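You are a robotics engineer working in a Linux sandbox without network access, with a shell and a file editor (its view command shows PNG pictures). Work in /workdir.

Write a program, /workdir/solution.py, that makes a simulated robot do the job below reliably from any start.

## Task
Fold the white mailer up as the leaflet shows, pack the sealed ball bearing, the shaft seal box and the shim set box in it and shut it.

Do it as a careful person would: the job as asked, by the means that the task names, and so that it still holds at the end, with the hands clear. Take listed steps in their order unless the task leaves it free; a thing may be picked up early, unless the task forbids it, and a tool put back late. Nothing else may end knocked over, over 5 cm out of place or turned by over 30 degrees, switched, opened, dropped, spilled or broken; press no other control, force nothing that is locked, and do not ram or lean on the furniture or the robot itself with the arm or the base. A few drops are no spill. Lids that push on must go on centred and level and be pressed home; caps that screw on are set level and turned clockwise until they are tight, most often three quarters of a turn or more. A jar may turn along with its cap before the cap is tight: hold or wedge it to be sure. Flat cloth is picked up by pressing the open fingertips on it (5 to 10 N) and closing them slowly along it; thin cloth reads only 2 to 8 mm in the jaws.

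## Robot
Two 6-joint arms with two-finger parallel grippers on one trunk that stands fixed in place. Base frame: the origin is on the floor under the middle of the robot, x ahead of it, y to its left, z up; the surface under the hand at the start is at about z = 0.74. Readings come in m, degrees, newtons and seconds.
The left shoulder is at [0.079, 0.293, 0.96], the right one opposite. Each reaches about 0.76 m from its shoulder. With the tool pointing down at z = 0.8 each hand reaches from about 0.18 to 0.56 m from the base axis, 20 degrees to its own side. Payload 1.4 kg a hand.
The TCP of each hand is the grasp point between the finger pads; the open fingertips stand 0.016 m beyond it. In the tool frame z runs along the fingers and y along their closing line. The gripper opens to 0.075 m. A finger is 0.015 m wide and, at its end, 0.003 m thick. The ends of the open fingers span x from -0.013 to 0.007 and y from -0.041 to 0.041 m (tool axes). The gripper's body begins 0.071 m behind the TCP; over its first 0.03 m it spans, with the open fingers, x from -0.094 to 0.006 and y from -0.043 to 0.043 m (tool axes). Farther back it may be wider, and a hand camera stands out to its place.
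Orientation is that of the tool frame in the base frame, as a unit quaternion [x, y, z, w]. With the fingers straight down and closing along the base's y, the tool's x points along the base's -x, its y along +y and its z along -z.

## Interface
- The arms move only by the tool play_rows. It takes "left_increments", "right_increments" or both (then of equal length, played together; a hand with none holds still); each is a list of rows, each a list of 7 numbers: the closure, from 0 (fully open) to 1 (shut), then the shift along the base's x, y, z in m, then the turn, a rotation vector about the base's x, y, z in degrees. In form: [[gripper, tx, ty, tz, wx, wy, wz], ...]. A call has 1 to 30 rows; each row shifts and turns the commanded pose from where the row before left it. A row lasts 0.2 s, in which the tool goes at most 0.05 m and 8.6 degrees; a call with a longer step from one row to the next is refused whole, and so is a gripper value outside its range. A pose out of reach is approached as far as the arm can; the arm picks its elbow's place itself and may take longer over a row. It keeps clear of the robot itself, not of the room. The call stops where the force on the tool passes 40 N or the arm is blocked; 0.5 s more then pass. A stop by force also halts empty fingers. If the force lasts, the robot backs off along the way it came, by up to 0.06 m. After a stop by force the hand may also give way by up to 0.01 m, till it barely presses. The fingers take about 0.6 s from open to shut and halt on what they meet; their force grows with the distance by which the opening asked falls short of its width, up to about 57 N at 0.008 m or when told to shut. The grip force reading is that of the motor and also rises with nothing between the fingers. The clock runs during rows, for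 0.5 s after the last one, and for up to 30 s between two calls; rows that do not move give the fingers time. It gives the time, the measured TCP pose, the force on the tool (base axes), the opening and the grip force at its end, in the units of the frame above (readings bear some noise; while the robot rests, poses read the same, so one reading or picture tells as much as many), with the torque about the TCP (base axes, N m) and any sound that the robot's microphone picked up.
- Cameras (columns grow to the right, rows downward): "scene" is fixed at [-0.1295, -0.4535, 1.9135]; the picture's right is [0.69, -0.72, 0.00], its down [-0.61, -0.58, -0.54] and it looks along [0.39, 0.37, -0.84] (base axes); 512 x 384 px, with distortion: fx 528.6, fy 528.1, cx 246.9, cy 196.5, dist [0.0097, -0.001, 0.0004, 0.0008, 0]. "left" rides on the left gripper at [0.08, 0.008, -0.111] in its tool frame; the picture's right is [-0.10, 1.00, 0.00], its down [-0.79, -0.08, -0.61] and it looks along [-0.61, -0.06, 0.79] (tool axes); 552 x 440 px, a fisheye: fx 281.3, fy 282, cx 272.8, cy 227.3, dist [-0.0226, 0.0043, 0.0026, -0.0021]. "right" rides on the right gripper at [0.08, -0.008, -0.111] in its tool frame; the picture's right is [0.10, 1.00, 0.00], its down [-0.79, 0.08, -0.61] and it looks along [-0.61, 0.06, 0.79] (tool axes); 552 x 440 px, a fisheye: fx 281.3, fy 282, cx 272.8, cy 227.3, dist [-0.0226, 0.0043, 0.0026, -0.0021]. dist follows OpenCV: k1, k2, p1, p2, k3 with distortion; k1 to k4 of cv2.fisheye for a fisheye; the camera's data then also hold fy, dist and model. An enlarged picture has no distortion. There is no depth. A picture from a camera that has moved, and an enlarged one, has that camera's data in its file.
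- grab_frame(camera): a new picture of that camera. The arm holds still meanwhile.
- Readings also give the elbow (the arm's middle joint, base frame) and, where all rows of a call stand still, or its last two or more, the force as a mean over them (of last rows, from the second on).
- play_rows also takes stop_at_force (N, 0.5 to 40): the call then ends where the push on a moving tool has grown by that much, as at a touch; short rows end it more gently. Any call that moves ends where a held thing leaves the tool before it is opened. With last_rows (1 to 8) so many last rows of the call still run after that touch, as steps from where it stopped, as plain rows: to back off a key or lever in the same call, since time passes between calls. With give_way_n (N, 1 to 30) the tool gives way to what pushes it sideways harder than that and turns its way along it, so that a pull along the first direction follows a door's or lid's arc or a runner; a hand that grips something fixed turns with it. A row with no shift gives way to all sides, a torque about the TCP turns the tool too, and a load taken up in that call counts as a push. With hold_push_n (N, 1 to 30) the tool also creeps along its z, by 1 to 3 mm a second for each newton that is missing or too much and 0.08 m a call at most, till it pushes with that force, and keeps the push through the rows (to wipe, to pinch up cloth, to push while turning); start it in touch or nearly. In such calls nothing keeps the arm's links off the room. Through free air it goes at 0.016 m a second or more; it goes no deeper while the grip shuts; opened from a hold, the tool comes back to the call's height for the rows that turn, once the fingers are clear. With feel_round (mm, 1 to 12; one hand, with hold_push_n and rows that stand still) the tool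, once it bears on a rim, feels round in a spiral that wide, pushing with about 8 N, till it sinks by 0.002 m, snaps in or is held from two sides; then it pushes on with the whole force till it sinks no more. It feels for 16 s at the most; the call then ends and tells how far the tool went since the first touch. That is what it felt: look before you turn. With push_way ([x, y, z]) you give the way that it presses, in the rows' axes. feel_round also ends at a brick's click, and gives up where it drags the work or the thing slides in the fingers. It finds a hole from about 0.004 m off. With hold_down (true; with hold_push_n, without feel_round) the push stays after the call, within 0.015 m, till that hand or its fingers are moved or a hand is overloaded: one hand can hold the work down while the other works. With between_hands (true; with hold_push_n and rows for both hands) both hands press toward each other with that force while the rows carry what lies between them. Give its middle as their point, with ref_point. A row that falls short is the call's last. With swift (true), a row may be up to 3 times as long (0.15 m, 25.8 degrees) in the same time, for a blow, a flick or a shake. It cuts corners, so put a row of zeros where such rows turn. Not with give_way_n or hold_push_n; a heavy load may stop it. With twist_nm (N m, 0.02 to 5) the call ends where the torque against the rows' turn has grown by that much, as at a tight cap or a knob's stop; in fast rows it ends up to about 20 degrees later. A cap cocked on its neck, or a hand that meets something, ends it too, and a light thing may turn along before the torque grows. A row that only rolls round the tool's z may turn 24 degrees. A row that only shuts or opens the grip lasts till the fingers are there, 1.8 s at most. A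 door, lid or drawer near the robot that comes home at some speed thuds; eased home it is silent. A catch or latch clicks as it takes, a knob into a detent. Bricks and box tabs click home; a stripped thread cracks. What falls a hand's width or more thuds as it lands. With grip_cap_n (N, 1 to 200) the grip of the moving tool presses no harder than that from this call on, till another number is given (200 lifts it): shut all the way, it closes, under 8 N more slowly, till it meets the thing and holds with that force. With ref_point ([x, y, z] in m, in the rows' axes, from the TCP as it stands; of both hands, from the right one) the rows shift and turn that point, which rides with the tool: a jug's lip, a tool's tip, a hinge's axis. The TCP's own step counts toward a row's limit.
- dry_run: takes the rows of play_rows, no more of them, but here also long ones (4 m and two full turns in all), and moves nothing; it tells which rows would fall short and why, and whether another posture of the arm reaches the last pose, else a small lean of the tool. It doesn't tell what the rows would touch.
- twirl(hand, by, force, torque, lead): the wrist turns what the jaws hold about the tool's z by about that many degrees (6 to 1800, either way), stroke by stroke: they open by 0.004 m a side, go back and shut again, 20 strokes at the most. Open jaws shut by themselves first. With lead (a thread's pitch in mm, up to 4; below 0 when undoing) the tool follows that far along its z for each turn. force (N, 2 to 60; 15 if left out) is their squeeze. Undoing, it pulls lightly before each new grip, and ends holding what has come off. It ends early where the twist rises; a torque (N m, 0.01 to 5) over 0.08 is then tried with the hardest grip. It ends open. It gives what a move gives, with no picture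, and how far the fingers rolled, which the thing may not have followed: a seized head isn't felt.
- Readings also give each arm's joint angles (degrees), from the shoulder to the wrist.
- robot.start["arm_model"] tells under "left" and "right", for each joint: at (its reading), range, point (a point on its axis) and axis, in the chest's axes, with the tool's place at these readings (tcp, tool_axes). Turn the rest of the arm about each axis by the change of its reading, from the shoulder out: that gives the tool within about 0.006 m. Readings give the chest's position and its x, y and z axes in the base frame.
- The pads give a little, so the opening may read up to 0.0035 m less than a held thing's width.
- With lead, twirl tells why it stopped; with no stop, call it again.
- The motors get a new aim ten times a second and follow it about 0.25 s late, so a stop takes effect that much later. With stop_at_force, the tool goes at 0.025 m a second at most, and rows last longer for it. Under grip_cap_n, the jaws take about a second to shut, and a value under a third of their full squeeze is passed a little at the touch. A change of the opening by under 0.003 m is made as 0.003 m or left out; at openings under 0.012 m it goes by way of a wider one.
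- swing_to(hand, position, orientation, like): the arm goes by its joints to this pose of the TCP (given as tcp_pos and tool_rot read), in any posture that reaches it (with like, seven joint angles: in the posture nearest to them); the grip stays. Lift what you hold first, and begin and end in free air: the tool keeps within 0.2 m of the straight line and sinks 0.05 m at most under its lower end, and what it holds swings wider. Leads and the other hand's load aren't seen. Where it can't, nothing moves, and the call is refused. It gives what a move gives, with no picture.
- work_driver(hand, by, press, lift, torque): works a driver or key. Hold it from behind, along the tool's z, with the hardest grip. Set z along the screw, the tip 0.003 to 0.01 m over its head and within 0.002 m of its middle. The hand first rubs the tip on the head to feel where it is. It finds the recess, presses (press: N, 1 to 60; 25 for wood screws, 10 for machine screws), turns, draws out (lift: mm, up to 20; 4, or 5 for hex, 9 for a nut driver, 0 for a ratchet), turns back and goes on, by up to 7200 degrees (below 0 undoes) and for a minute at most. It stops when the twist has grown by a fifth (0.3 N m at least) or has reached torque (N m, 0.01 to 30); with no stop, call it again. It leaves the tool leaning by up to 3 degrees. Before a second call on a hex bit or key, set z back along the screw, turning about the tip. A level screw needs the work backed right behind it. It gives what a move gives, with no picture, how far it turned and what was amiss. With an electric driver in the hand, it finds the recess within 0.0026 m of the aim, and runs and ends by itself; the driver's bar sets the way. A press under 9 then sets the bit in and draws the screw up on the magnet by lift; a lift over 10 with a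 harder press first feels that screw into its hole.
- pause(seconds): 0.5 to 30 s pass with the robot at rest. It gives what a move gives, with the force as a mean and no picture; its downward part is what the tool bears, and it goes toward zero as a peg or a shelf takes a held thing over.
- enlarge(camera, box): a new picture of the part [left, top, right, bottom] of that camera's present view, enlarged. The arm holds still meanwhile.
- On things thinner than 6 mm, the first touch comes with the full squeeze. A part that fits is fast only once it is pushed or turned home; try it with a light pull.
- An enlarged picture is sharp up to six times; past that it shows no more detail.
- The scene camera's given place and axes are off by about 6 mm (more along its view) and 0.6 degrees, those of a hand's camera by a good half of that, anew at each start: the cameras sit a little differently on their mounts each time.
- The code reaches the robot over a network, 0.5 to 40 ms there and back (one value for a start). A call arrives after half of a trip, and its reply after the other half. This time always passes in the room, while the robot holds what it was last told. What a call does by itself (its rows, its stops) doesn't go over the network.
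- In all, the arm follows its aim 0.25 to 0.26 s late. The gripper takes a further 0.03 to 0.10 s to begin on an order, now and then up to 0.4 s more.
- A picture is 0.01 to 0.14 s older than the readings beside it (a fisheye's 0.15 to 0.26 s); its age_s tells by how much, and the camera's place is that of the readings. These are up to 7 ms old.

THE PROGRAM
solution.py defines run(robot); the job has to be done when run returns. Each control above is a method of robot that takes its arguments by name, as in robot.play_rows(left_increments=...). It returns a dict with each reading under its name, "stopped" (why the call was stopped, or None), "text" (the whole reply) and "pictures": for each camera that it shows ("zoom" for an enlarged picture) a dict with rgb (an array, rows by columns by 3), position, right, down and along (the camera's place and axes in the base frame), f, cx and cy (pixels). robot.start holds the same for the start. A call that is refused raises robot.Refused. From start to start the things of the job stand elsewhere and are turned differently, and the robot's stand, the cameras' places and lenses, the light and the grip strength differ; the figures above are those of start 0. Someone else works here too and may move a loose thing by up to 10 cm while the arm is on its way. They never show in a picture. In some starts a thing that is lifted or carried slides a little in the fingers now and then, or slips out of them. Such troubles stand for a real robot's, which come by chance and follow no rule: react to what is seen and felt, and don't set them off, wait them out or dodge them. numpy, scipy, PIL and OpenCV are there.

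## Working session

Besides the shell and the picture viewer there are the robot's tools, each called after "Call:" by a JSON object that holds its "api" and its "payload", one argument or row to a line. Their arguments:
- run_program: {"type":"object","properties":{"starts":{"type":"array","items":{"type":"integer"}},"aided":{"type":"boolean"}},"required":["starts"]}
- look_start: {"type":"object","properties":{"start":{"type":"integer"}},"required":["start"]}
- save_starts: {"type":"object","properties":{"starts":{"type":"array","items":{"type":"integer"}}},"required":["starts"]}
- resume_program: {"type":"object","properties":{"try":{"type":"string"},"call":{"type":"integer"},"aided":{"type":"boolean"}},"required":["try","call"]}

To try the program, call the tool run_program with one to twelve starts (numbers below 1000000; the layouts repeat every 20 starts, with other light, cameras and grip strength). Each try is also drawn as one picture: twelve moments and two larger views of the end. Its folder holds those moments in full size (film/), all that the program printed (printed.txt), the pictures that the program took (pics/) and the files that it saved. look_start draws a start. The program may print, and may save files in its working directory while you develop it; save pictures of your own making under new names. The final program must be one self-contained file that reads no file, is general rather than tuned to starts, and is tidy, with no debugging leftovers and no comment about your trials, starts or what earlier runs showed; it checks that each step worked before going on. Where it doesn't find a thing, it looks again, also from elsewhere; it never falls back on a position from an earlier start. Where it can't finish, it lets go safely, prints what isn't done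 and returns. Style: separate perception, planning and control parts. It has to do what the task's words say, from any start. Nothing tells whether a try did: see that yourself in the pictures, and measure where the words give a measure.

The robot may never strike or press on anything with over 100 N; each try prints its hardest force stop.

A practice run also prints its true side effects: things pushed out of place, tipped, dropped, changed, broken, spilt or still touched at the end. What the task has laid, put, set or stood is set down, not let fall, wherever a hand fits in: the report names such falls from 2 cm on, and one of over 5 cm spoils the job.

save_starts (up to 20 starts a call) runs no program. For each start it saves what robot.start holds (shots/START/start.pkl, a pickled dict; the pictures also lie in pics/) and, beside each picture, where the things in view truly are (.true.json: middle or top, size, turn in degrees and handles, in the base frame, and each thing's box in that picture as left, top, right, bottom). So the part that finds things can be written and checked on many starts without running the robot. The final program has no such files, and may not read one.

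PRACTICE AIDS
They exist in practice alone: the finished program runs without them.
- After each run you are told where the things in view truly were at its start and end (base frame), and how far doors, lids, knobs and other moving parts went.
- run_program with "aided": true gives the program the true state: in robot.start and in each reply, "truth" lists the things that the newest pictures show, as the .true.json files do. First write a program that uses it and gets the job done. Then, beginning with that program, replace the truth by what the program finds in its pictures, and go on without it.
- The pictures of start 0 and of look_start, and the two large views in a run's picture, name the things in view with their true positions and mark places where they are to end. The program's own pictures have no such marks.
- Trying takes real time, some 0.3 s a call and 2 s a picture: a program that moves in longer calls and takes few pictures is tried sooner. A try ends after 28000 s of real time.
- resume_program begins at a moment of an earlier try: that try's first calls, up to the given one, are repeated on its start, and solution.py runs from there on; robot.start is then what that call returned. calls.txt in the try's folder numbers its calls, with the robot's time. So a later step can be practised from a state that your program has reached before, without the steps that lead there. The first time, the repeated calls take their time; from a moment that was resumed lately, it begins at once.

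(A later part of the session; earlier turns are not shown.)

```bash
cd /workdir && cat src/d_arms.py src/e_job.py
```

```text
# ======================================================================================
# Control
# ======================================================================================


class Trouble(Exception):
    """A step that did not work and cannot be mended."""


class Arm:
    """What one arm is asked to do, and the corrections that make it do so."""

    def __init__(self, hand, start):
        self.hand = hand
        self.chain = Chain(start["arm_model"][hand], np.array(start["chest position"]))
        self.offset = np.zeros(6)
        self.gap = OPEN
        self.lost = False
        self.restart(start)

    def restart(self, reply):
        """Takes up the arm where it stands."""
        self.q = read_joints(reply, self.hand)
        self.command = read_pose(reply, self.hand)
        self.side = np.zeros(6)
        self.trim = np.zeros(6)
        self.load = NO_LOAD
        self.trail = []

    def true_pose(self, q):
        return self.chain.forward(q + self.offset + self.chain.sag(q, self.load))

    def joints_for(self, goal, near, load=NO_LOAD):
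        error = self.offset + self.chain.sag(near, load)
        q, miss = self.chain.solve(goal, near + error)
        return q - error, miss

    def give(self, load):
        """How far a load would move the free hand."""
        jac = self.chain.jacobian(self.q)[1]
        return jac[:3] @ (jac.T @ load * (1 / STIFFNESS + FLEX))

    def step_to(self, q, load):
        """The commands that bring the joints to q against their friction, with a load on the tool."""
        side = np.clip(self.side + (q - self.q) / np.radians(0.15), -1, 1)
        self.trim = self.trim * (1 - abs(side - self.side) / 3)
        self.q, self.load, self.side = q, load, side
        weight, work = self.chain.torques(q, load)
        aim = q + (FRICTION + GEAR_FRICTION * abs(weight - work)) * side - DROOP * weight + self.trim + work / STIFFNESS
        goal = self.chain.forward(np.clip(aim, self.chain.limits[:, 0] + 0.01, self.chain.limits[:, 1] - 0.01))
        distance, angle = apart(self.command, goal)
        count = int(max(distance / 0.048, angle / 8.4)) + 1
        start, rows = self.command, []
        for i in range(count):
            aim = blend(start, goal, (i + 1) / count)
            turn = np.degrees(log_rot(aim[:3, :3] @ self.command[:3, :3].T))
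            rows.append([1 - self.gap / OPEN, *(aim[:3, 3] - self.command[:3, 3]), *turn])
            self.command = aim
            self.trail.append((aim, q, load, self.gap))
        return rows

    def rows_for(self, ways):
        rows = []
        for way in ways:
            start, q, gap, load = self.true_pose(self.q), self.q, self.gap, self.load
            goal = start if way.pose is None else way.pose
            new_gap = gap if way.gap is None else way.gap
            new_load = load if way.load is None else way.load
            distance, angle = apart(start, goal)
            count = int(np.ceil(max(distance / (way.step * MM), angle / 6.5, way.rows, 1) - 0.05))
            if way.free:
                end = self.joints_for(goal, self.seed_for(goal))[0]
                count = max(count, int(np.ceil(abs(end - q).max() / np.radians(6.5))))
            for i in range(1, count + 1):
                t = i / count
                self.gap = gap + (new_gap - gap) * t
                share = load + (new_load - load) * t
                if way.free:
                    self.trim = self.trim * (1 - t)
                    joints = q + (end - q) * t
                else:
                    joints = self.joints_for(blend(start, goal, t), self.q, share)[0]
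                rows += self.step_to(joints, share)
        return rows

    def seed_for(self, goal):
        """The posture from which the goal is reached best."""
        seeds = [np.r_[self.chain.home[:5], roll] for roll in np.radians([-80, 0, 80])]
        return min((self.chain.solve(goal, seed) for seed in seeds), key=lambda found: round(found[1], 4))[0]


class Arms:
    """Moves both arms along paths of true poses."""

    def __init__(self, robot):
        self.robot = robot
        self.reply = robot.start
        self.heard = ""
        self.arm = {hand: Arm(hand, robot.start) for hand in HANDS}

    def where(self, hand):
        return self.arm[hand].true_pose(read_joints(self.reply, hand))

    def aim(self, hand):
        return self.arm[hand].true_pose(self.arm[hand].q)

    def opening(self, hand):
        return self.reply[hand + "_gripper_width"] / MM

    def move(self, paths, **options):
        """Plays a list of ways for each hand, both at once."""
        return self.play({hand: self.arm[hand].rows_for(ways) for hand, ways in paths.items()}, **options)

    def play(self, rows, **options):
        count = max(len(part) for part in rows.values())
        trails = {hand: self.arm[hand].trail[-len(part):] for hand, part in rows.items()}
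        for hand, part in rows.items():
            self.arm[hand].trail = []
            part += [[part[-1][0], 0, 0, 0, 0, 0, 0]] * (count - len(part))
        for first in range(0, count, 30):
            chunk = {hand + "_increments": [[float(x) for x in row] for row in part[first:first + 30]]
                     for hand, part in rows.items()}
            self.reply = self.robot.play_rows(**chunk, **options)
            self.heard += str(self.reply.get("sound") or "")
            short = re.search(r"out of reach.*?row (\d+)", self.reply["text"])
            if not short and not self.reply["stopped"]:
                continue
            for hand, trail in trails.items():
                arm = self.arm[hand]
                arm.lost = True
                if short:
                    arm.command, arm.q, arm.load, arm.gap = trail[min(first + int(short[1]), len(trail)) - 1]
                else:
                    arm.restart(self.reply)
            return False
        return True

    def follow(self, hand, ways, chunk=3, hold=0, stray=np.inf):
        """Plays a path against creases in short calls, and holds its end for some seconds.

        While the hand lags, the planned load is scaled up and the aim runs ahead; far behind, the path waits."""
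        effort, lead, ahead = 1.0, 0.0, Z
        places = [apply(p, np.array(TIP) * MM) for p in [self.aim(hand)] + [way.pose for way in ways]]
        legs = []
        for way, step in zip(ways, np.diff(places, axis=0)):
            ahead = unit(step) if np.linalg.norm(step) > 0.5 * MM else ahead
            legs.append((way, ahead))
        parts = [legs[i:i + chunk] for i in range(0, len(legs), chunk)]
        for part in parts + [[(ways[-1]._replace(rows=7), ahead)]] * round(hold / 2):
            for _ in range(4):
                if not self.move({hand: [way._replace(pose=pose(place=lead * MM * ahead) @ way.pose, load=way.load * effort)
                                         for way, ahead in part]}):
                    return False
                way, ahead = part[-1]
                miss = apply(way.pose - self.where(hand), np.array(TIP) * MM) / MM
                lag = miss @ ahead
                if -miss @ unit(way.load[:3] + 1e-6 * Z) > stray:
                    return False
                swing = 0.3 * self.arm[hand].give(way.load) @ ahead / MM
                gain = 0.6 * lag / (swing ** 2 + 3 ** 2)
                effort = np.clip(effort + gain * 0.3 * swing, 0.5, 2.2)
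                lead = np.clip(lead + gain * 3 ** 2, -10, 12)
                part = [(way._replace(rows=2), ahead)]
                if lag < 9:
                    break
            else:
                return False
        return True

    def resume(self, hand):
        """Makes the command of a free hand known again after a call was cut short."""
        arm = self.arm[hand]
        if not arm.lost:
            return
        standing = self.reply
        self.reply = self.robot.swing_to(hand=hand, position=standing[hand + "_tcp_pos"],
                                         orientation=standing[hand + "_tool_rot"], like=standing[hand + "_joint angles"])
        arm.restart(standing)
        arm.lost = False

    def settle(self, *hands, within=1.5):
        """Trims the joints of free hands till they stand where they are meant to."""
        for _ in range(3):
            rows = {}
            for hand in hands:
                arm = self.arm[hand]
                if np.linalg.norm(apply(self.where(hand) - self.aim(hand), np.array(TIP) * MM)) < within * MM:
                    continue
                miss = arm.q - read_joints(self.reply, hand)
                off = abs(miss) >= np.radians(0.17)
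                pulling = np.sign(miss) * arm.side > 0.99
                arm.trim = arm.trim + np.where(off, miss * np.where(pulling, 0.9, 0.3), 0)
                arm.side = np.where(off, np.sign(miss), arm.side)
                rows[hand] = arm.step_to(arm.q, arm.load) + arm.step_to(arm.q, arm.load)
            if not rows:
                return
            self.play(rows)

    def wait(self, seconds):
        self.reply = self.robot.pause(seconds=seconds)


PARK = {hand: Station(np.eye(4), hand).pose(tool(30, 10), [330, -240, 960]) for hand in HANDS}
SLANT = tool(90, 30)
SET_TIME = 6
NIP = 10


class Job:
    """The steps of the job."""

    def __init__(self, arms, eyes):
        self.arms = arms
        self.eyes = eyes

    def station(self, hand):
        return Station(self.eyes.frame, hand)

    def route(self, hand, way, height=105):
        """The ways up from where the hand is, across above that height (mm) and down to a pose."""
        level = self.eyes.frame[2, 3] + height * MM
        up, over = self.arms.aim(hand).copy(), way.pose.copy()
        for p in (up, over):
            p[2, 3] += max(0, level - apply(p, np.array(TIP) * MM)[2])
        ease = [Way(pose(place=[0, 0, min(rest, over[2, 3] - way.pose[2, 3])]) @ way.pose, step=step)
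                for rest, step in ((0.025, 25), (0.008, 10), (0, 4))]
        return [Way(up, load=NO_LOAD), Way(over, gap=way.gap, free=True, step=40), *ease, Way(rows=2)]

    def go(self, ways, height=105):
        """Brings free hands to the ends of these ways."""
        self.arms.move({hand: self.route(hand, way, height) for hand, way in ways.items()})
        self.arms.settle(*ways)

    def park(self, *hands):
        self.arms.move({hand: self.route(hand, Way(PARK[hand])) for hand in hands})
        for hand in hands:
            self.arms.resume(hand)

    def hold(self, hand, u, v, rot=SLANT, force=18, brace=0 * Z, other=None, height=105):
        """Presses the card down with one hand, while the other goes to its own start."""
        above, press = self.station(hand).hold(u, v, rot, force, brace)
        self.go({hand: above, **({OTHER[hand]: other} if other else {})}, height)
        self.arms.move({hand: press})

    def let_go(self, *hands):
        lifted = {hand: pose(place=[0, 0, 0.015]) @ self.arms.aim(hand) for hand in hands}
        self.arms.move({hand: [Way(load=NO_LOAD, rows=3), Way(lifted[hand], step=8)] for hand in hands})

    def pry(self, hand, plan):
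        """Pries a flat panel up. A finger that has lost the edge shoots ahead, and tries again."""
        beside, bear, rise, off = plan
        for _ in range(4):
            self.arms.move({hand: bear})
            if self.arms.follow(hand, rise, stray=12):
                return self.arms.move({hand: off})
            self.arms.move({hand: [Way(pose(place=[0, 0, 0.02]) @ self.arms.aim(hand), load=NO_LOAD, rows=3)]})
            self.go({hand: beside}, 30)
        raise Trouble("a panel would not lift")

    def raise_wing(self):
        pry, under, over, away = self.station("right").wing_lift()
        self.hold("left", 185, -60, tool(90, 38, 10), 17, 2.5 * V, pry[0], 60)
        self.pry("right", pry)
        self.arms.move({"right": under})
        self.arms.follow("right", over)
        self.arms.move({"right": away})
        self.let_go("left")

    def fold_back_wall(self):
        hand = "right"
        reach, over, back, away = self.station(hand).back_fold(self.eyes.angles["right lid wing"])
        self.hold("left", -18, -45, tool(90, 30, 10), other=reach[0], height=60)
        self.arms.move({hand: reach[1:]})
        self.arms.settle(hand)
        self.arms.move({hand: [Way(gap=0, rows=3)]})
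        self.arms.follow(hand, over, hold=SET_TIME)
        self.arms.move({hand: back})
        self.arms.move({hand: away})
        self.let_go("left")

    def drag(self, goal, u=-10, v=140):
        """Slides the blank to a pose under a fingertip of each hand."""
        start, rot = self.eyes.frame, tool(-20, 0, 0)
        holds = {hand: self.station(hand).hold(u, -v, rot, 5) for hand in HANDS}
        self.go({hand: holds[hand][0] for hand in HANDS})
        self.arms.move({hand: holds[hand][1] for hand in HANDS})
        distance, angle = apart(start, goal)
        shares = spaced(0, 1, 1 / max(3, distance / 0.012, angle / 3))
        self.arms.move({hand: slide(hand, [blend(start, goal, t) for t in (0, *shares)], u, -v, rot, 5) for hand in HANDS})
        self.let_go(*HANDS)

    def start_front_wall(self, hand="right"):
        above, stand, nip, roll, off = self.station(hand).front_start()
        self.park(OTHER[hand])
        self.go({hand: above}, 60)
        self.arms.move({hand: stand})
        self.arms.move({hand: nip}, grip_cap_n=NIP)
        self.arms.move({hand: roll})
        self.arms.move({hand: off})

    def fold_front_wall(self, hand="right"):
        under, over, away = self.station(hand).front_lift()
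        self.hold(OTHER[hand], 20, -50, tool(90, 36), 23, -1.5 * U, under[0], 60)
        self.arms.move({hand: under[1:]}, grip_cap_n=200)
        self.arms.follow(hand, over, hold=SET_TIME)
        self.arms.move({hand: away})
        self.let_go(OTHER[hand])

    def fold_ears(self, hand):
        self.hold(OTHER[hand], 0, -195, tool(-10), 10)
        for wall in ("front", "back"):
            angles = self.eyes.angles
            reach, pinch, over, away = self.station(hand).ear_twist(wall, angles[wall + " wall"], angles[f"{hand} {wall} ear"])
            self.go({hand: reach[0]}, 85)
            self.arms.move({hand: reach[1:]})
            self.arms.move({hand: [pinch]})
            self.arms.follow(hand, over, 8, 2)
            self.arms.move({hand: away})
        self.let_go(OTHER[hand])

    def roll_side(self, hand):
        pry, under, roll = self.station(hand).side_roll()
        self.hold(OTHER[hand], 0, -45, SLANT, 20, 2.5 * V, pry[0])
        self.pry(hand, pry)
        self.arms.move({hand: under})
        self.arms.follow(hand, roll)
        self.arms.move({hand: [Way(gap=0, rows=4)]})
        up = pose(place=[0, 0, 0.07]) @ self.arms.aim(hand)
        self.arms.move({hand: [Way(load=NO_LOAD), Way(gap=30, rows=4), Way(up)]})
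        self.let_go(OTHER[hand])
```

```bash
cd /workdir && cat lab.py exp.py pics.py && cat tmp/x3.py && ls ck runs | head -80
```

```text
"""dev harness: loads src/ parts, adds truth-based eyes, logging, checkpoints"""
import sys,glob,pickle,os,time,copy,inspect
sys.path.insert(0,'/workdir')
for _f in sorted(glob.glob('/workdir/src/[a-z]_*.py')): exec(compile(open(_f).read(),_f,'exec'),globals())
import dev
np.set_printoptions(precision=0,suppress=True,linewidth=170,floatmode='fixed')
AB=lambda n:''.join(w[0] for w in n.split()).upper()
class Tap:
    """wraps the robot: counts calls, logs notes and pictures"""
    def __init__(s,robot,out=None):
        s.robot=robot; s.Refused=robot.Refused; s.start=dict(robot.start); s.n=0; s.log=[]; s.truth={}; s.sim=bool(robot.start.get('sim')); s.tag=''; s.last=s.start; s.probe=None
        s.f=out or (sys.stdout if s.sim else open('log.txt','w')); s.resumed=s.start['time']>1 and not s.sim; s.seen={}
        s.upd(s.start)
    def p(s,*a): print(*a,file=s.f,flush=True)
    def upd(s,r):
        for t in r.get('truth') or []:
            n=t['name'].replace('white mailer ','').replace('tuck flap','tuck'); s.truth[n]=t
    def __getattr__(s,name):
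        if name.startswith('__'): raise AttributeError(name)
        def call(**k):
            r=getattr(s.robot,name)(**k); s.n+=1; s.upd(r); lite={a:b for a,b in r.items() if a not in('pictures','truth')}
            if name in('grab_frame','enlarge'): s.log.append(('pic',k['camera'],dict(list(r['pictures'].values())[0]),r.get('truth'),s.last,s.tag))
            elif name!='dry_run':
                s.last=lite; s.log.append(('move',lite,name,s.tag,k,s.probe() if s.probe else None))
                note=[x for x in r['text'].split('\n') if x and not x.startswith(('left_','right_','chest','time')) and 'allow a turn' not in x and 'stops so far' not in x]
                if note or r['stopped']: s.p('  NOTE',s.n,r['stopped'],str(note)[:300],[(a,b) for a,b in r.items() if 'sound' in a])
            return r
        return call
    def angles(s,before=None):
        t=s.truth['white mailer']; now={AB(n):round(x['now']) for n,x in sorted(s.truth.items()) if 'now' in x}
        now['box']=f"{t['centre'][0]*1e3:.0f},{t['centre'][1]*1e3:.0f},{t['centre'][2]*1e3-741:.0f},y{(t['yaw']+270)%360-180:.0f},t{t['tilt']:.0f}"
        for n in ('sealed ball bearing','shaft seal box','shim set box'):
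            if n in s.truth:
                p=apply(inverse(dev.box_frame(s.truth)),s.truth[n]['centre'])/MM
                if abs(p[0])<70 and abs(p[1])<100: now[n.split()[1]]=f"{p[0]:.0f},{p[1]:.0f},{p[2]:.0f}"
        old=before if before is not None else {}
        ch={k:v for k,v in now.items() if (v!=old.get(k) if isinstance(v,str) else abs(v-old.get(k,0))>1.5)}; old.update(ch)
        return ' '.join(f'{k}={v}' for k,v in ch.items())
    def save(s):
        if s.sim:
            ims=[]
            for l in s.log:
                if l[0]=='pic' and l[2]['rgb'] is not None: im=l[2]['rgb'].copy(); cv2.putText(im,l[5],(4,16),0,.5,(255,255,0),1); ims.append(im)
            if ims: dev.montage(ims[::max(1,-(-len(ims)//12))][-12:],4,'/workdir/tmp/a.png',.85)
        else: pickle.dump((s.start,s.log),open('log.pkl','wb'))
_jf=Arm.joints_for; WORST={}
def _jf2(s,*a):
    q,m=_jf(s,*a)
    if m>1.5e-3 and m>WORST.get(s.hand,(0,))[0]: WORST[s.hand]=(round(float(m),3),np.degrees(q).round().astype(int).tolist())
    return q,m
Arm.joints_for=_jf2
class TruthEyes:
    def __init__(s,tap): s.tap=tap; s.read()
    def read(s):
        s.frame=dev.box_frame(s.tap.truth); s.angles={n:s.tap.truth.get(n,{}).get('now',0.) for n in PANELS if n!='floor'}
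        s.items={n:pose(rot_z(t['yaw']),t['centre']) for n,t in s.tap.truth.items() if n in('sealed ball bearing','shaft seal box','shim set box')}
    def look(s,*cams):
        if s.tap.sim: s.tap.upd(dict(truth=s.tap.robot.truth(),time=0))
        else:
            for c in cams or ('scene','left','right'): s.tap.grab_frame(camera=c)
        s.read()
class Lab:
    """runs stages of the Job with per-call logging"""
    def __init__(s,robot,start_no=11,off=dev.OFF11,watch=None,out=None):
        s.tap=Tap(robot,out); s.arms=Arms(s.tap); s.done=[]; s.no=start_no; s.shown={}; s.watch=watch; s.draw=False; s.quiet=False; s.name=''
        if s.tap.sim: FLEX[:]=0; DROOP[:]=0; robot.arms=s.arms
        else:
            for h in HANDS: s.arms.arm[h].offset=np.radians(off[h])
        if s.tap.resumed:
            c=pickle.load(open(s.nearest(s.tap.start),'rb')); s.restore(c); s.tap.upd(s.tap.start)
        s.tap.probe=lambda:{h:{k:copy.deepcopy(v) for k,v in s.arms.arm[h].__dict__.items() if k not in('chain','trail')} for h in HANDS}
        s.eyes=TruthEyes(s.tap); s.job=Job(s.arms,s.eyes); play=s.arms.play
        def logged(rows,**k):
            ok=play(rows,**k); fr=[f for f in inspect.stack(0) if f.filename.endswith(('e_job.py','exp.py'))]
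            if not any(f.function=='settle' for f in inspect.stack(0)[:3]): s.see(f'{fr[0].function}:{fr[0].lineno}'+''.join(f" x{f.frame.f_locals['effort']:.1f}{f.frame.f_locals['lead']:+.0f}" for f in inspect.stack(0) if f.function=='follow') if fr else '',list(rows),fr[0].function if fr else '')
            return ok
        s.arms.play=logged
    def key(s,r): return '%.1f_%d'%(r['time'],abs(round(1e3*(r['left_tcp_pos'][0]+3*r['right_tcp_pos'][1]))))
    def nearest(s,r):
        t,k=map(float,s.key(r).split('_')); far=lambda f:(lambda a:abs(float(a[1])-t)*10+abs(float(a[2])-k))(os.path.basename(f)[:-4].split('_'))
        return min(glob.glob('/workdir/ck/[0-9]*_*_*.pkl'),key=lambda f:(round(far(f)/3),-os.path.getmtime(f)))
    def state(s): return dict(arms={h:{k:v for k,v in s.arms.arm[h].__dict__.items() if k!='chain'} for h in HANDS},done=list(s.done),truth=s.tap.truth,n=s.tap.n,reply=s.tap.last)
    def restore(s,c):
        for h in HANDS: s.arms.arm[h].__dict__.update(c['arms'][h])
        s.done=c['done']; s.tap.truth=c['truth']; s.tap.n=s.tap.start['n0']=c['n']; s.arms.reply=c['reply']
    def see(s,tag,hands,fn):
        s.tap.tag=tag; a=s.arms; t=lambda P:apply(inverse(s.eyes.frame)@P,np.array(TIP)*MM)/MM; moving=fn in('go','park','let_go','hold')
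        if s.tap.sim:
            s.tap.upd(dict(truth=s.tap.robot.truth(),time=0))
            if s.draw and not moving: s.tap.grab_frame(camera='scene')
        elif s.watch and not moving: s.tap.grab_frame(camera=s.watch if s.watch!='other' else OTHER[hands[0]])
        rep=s.tap.robot.report() if s.tap.sim else ''; i=lambda v:','.join(f'{x:.0f}' for x in v+.001)
        line=f"[{s.tap.n}] {tag.split(':')[-1] if not moving else fn} "+' '.join(f"{h[0]}({i(t(a.where(h)))}) e({i(t(a.where(h))-t(a.aim(h)))}) w{a.opening(h):.0f}" for h in hands)+' '+s.tap.angles(s.shown)+' '+rep+(f' REACH {WORST}' if WORST else '')
        if not s.quiet or WORST or 'WARN' in rep: s.tap.p(line)
        WORST.clear()
    def stage(s,name,fn,*a):
        if name in s.done: return
        s.tap.p('--',name); fn(*a); s.done.append(name); s.tap.tag=name+' end'; s.eyes.look(); os.makedirs('/workdir/ck',exist_ok=True)
        if not s.tap.sim:
            s.arms.wait(.5); pickle.dump(s.state(),open(f"/workdir/ck/{s.no}_{s.key(s.arms.reply)}.pkl",'wb'))
        else: pickle.dump((s.state(),s.tap.robot.snap()),open(f'/workdir/ck/sim_{name}.pkl','wb'))
        s.tap.p(f'== {name} done: call {s.tap.n} t={s.arms.reply["time"]:.0f}',s.tap.angles())
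from lab import *
def stages(L):
    J=L.job
    return [('wing',J.raise_wing),('back',J.fold_back_wall),('drag',lambda:J.drag(pose(place=[.365,0,.74]))),('nip',J.start_front_wall),('front',J.fold_front_wall),
            ('earsR',J.fold_ears,'right'),('earsL',J.fold_ears,'left'),('rollL',J.roll_side,'left'),('rollR',J.roll_side,'right')]
UPTO='earsL'; WATCH='other'
OK=dict(nip=lambda a:a['front wall']>12,wing=lambda a:a['right lid wing']>35,back=lambda a:a['back wall']>65,front=lambda a:a['front wall']>65,
        earsR=lambda a:min(a['right front ear'],a['right back ear'])>60,earsL=lambda a:min(a['left front ear'],a['left back ear'])>60,
        rollL=lambda a:a['left inner wall']>75,rollR=lambda a:a['right inner wall']>75)
def run(robot):
    L=Lab(robot,watch=WATCH)
    try:
        for n,f,*a in stages(L):
            L.stage(n,f,*a)
            if n==UPTO or not OK.get(n,lambda a:True)(L.eyes.angles): break
    finally: L.tap.save()
ITEMS=[('sealed ball bearing',(.477,.334),0),('shaft seal box',(.584,-.193),-78),('shim set box',(.42,-.291),17)]
if __name__=='__main__':
    import sim,argparse
    p=argparse.ArgumentParser(); p.add_argument('first'); p.add_argument('last',nargs='?'); p.add_argument('-q',action='store_true'); p.add_argument('-v',default='-35,30'); a=p.parse_args()
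    S=sim.Sim(pose=(.331,0,0),items=ITEMS); S.view=eval(a.v); L=Lab(S); L.draw=not a.q; L.quiet=a.q; st=stages(L); names=[s[0] for s in st]; i=names.index(a.first); j=names.index(a.last or a.first)
    if i:
        c,d=pickle.load(open(f'/workdir/ck/sim_{names[i-1]}.pkl','rb')); S.load(d); L.restore(c); L.eyes.look(); L.tap.angles(L.shown)
    try:
        for n,f,*k in st[i:j+1]:
            L.stage(n,f,*k)
            if not OK.get(n,lambda a:True)(L.eyes.angles): break
    finally: L.tap.save()
"""python3 pics.py run call,call,... [cols] [scale] [crop]: montage of the pictures at these call numbers"""
import sys,glob,pickle,dev,cv2
run=sorted(glob.glob(f'/workdir/runs/{sys.argv[1].strip("-")}*'))[-1]; st,log=pickle.load(open(run+'/log.pkl','rb')); n0=st.get('n0',0); ims=[]
for i in sys.argv[2].split(','):
    k=int(i)-1-n0
    while log[k][0]!='pic': k+=1
    im=log[k][2]['rgb'].copy()
    if len(sys.argv)>5: x0,y0,x1,y1=map(int,sys.argv[5].split(',')); im=im[y0:y1,x0:x1].copy()
    cv2.putText(im,f'{k+1+n0} {log[k][1][0]}',(4,18),0,.6,(255,255,0),2); ims.append(im)
dev.montage(ims,int(sys.argv[3]) if len(sys.argv)>3 else 3,'/workdir/tmp/a.png',float(sys.argv[4]) if len(sys.argv)>4 else 1)
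import sys; sys.path.insert(0,'/workdir')
from lab import *
def run(robot):
    L=Lab(robot); J=L.job; A=L.arms; T=L.tap; h='right'; L.quiet=True
    try:
        p=T.grab_frame(camera=h)['pictures'][h]; C=inverse(read_pose(T.last,h))@dev.cam_pose(p)
        def see():
            T.enlarge(camera=h,box=[190,120,390,260]); W=inverse(L.eyes.frame)@A.where(h); w=A.opening(h); rot=tool(90,8,0)
            T.p('pic',T.n,*[(apply(W,np.array(behind(rot,w,s*U))*MM)/MM).round(1).tolist() for s in (1,-1)],'F',A.reply['right_wrist_force'],'w',round(w,1),A.reply['right_grasp_force'],'FW',T.truth['front wall']['now'])
        above,stand,nip,roll,off=J.station(h).front_start(); J.park('left'); J.go({h:above},60); A.move({h:stand}); see(); A.move({h:nip},grip_cap_n=10); see()
        for w in roll[:10]: A.move({h:[w]}); see()
    finally: T.save()
ck:
11_108.7_193.pkl
11_123.4_176.pkl
11_130.3_179.pkl
11_163.5_87.pkl
11_20.8_1756.pkl
11_209.4_212.pkl
11_251.6_247.pkl
11_29.7_135.pkl
11_297.7_125.pkl
11_32.3_135.pkl
11_38.7_1738.pkl
11_63.4_3869.pkl
11_70.0_202.pkl
11_73.7_204.pkl
11_79.2_4821.pkl
11_85.0_66.pkl
11_87.5_60.pkl
sim_back.pkl
sim_drag.pkl
sim_earsL.pkl
sim_earsR.pkl
sim_front.pkl
sim_liftL.pkl
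sim_nip.pkl
sim_rollL.pkl
sim_wing.pkl

runs:
002_start7
003_start11
004_start5
005_start11
006_start11
007_start11
008_start11
009_start11
010_start11
011_start11
012_start11
013_start11
014_start11
015_start11
016_start11
017_start11
018_start11
019_start11
020_start11
021_start11
022_start11
022_start5
023_start11
024_start11
025_start11
026_start11
027_start11
028_start11
029_start11
030_start11
```

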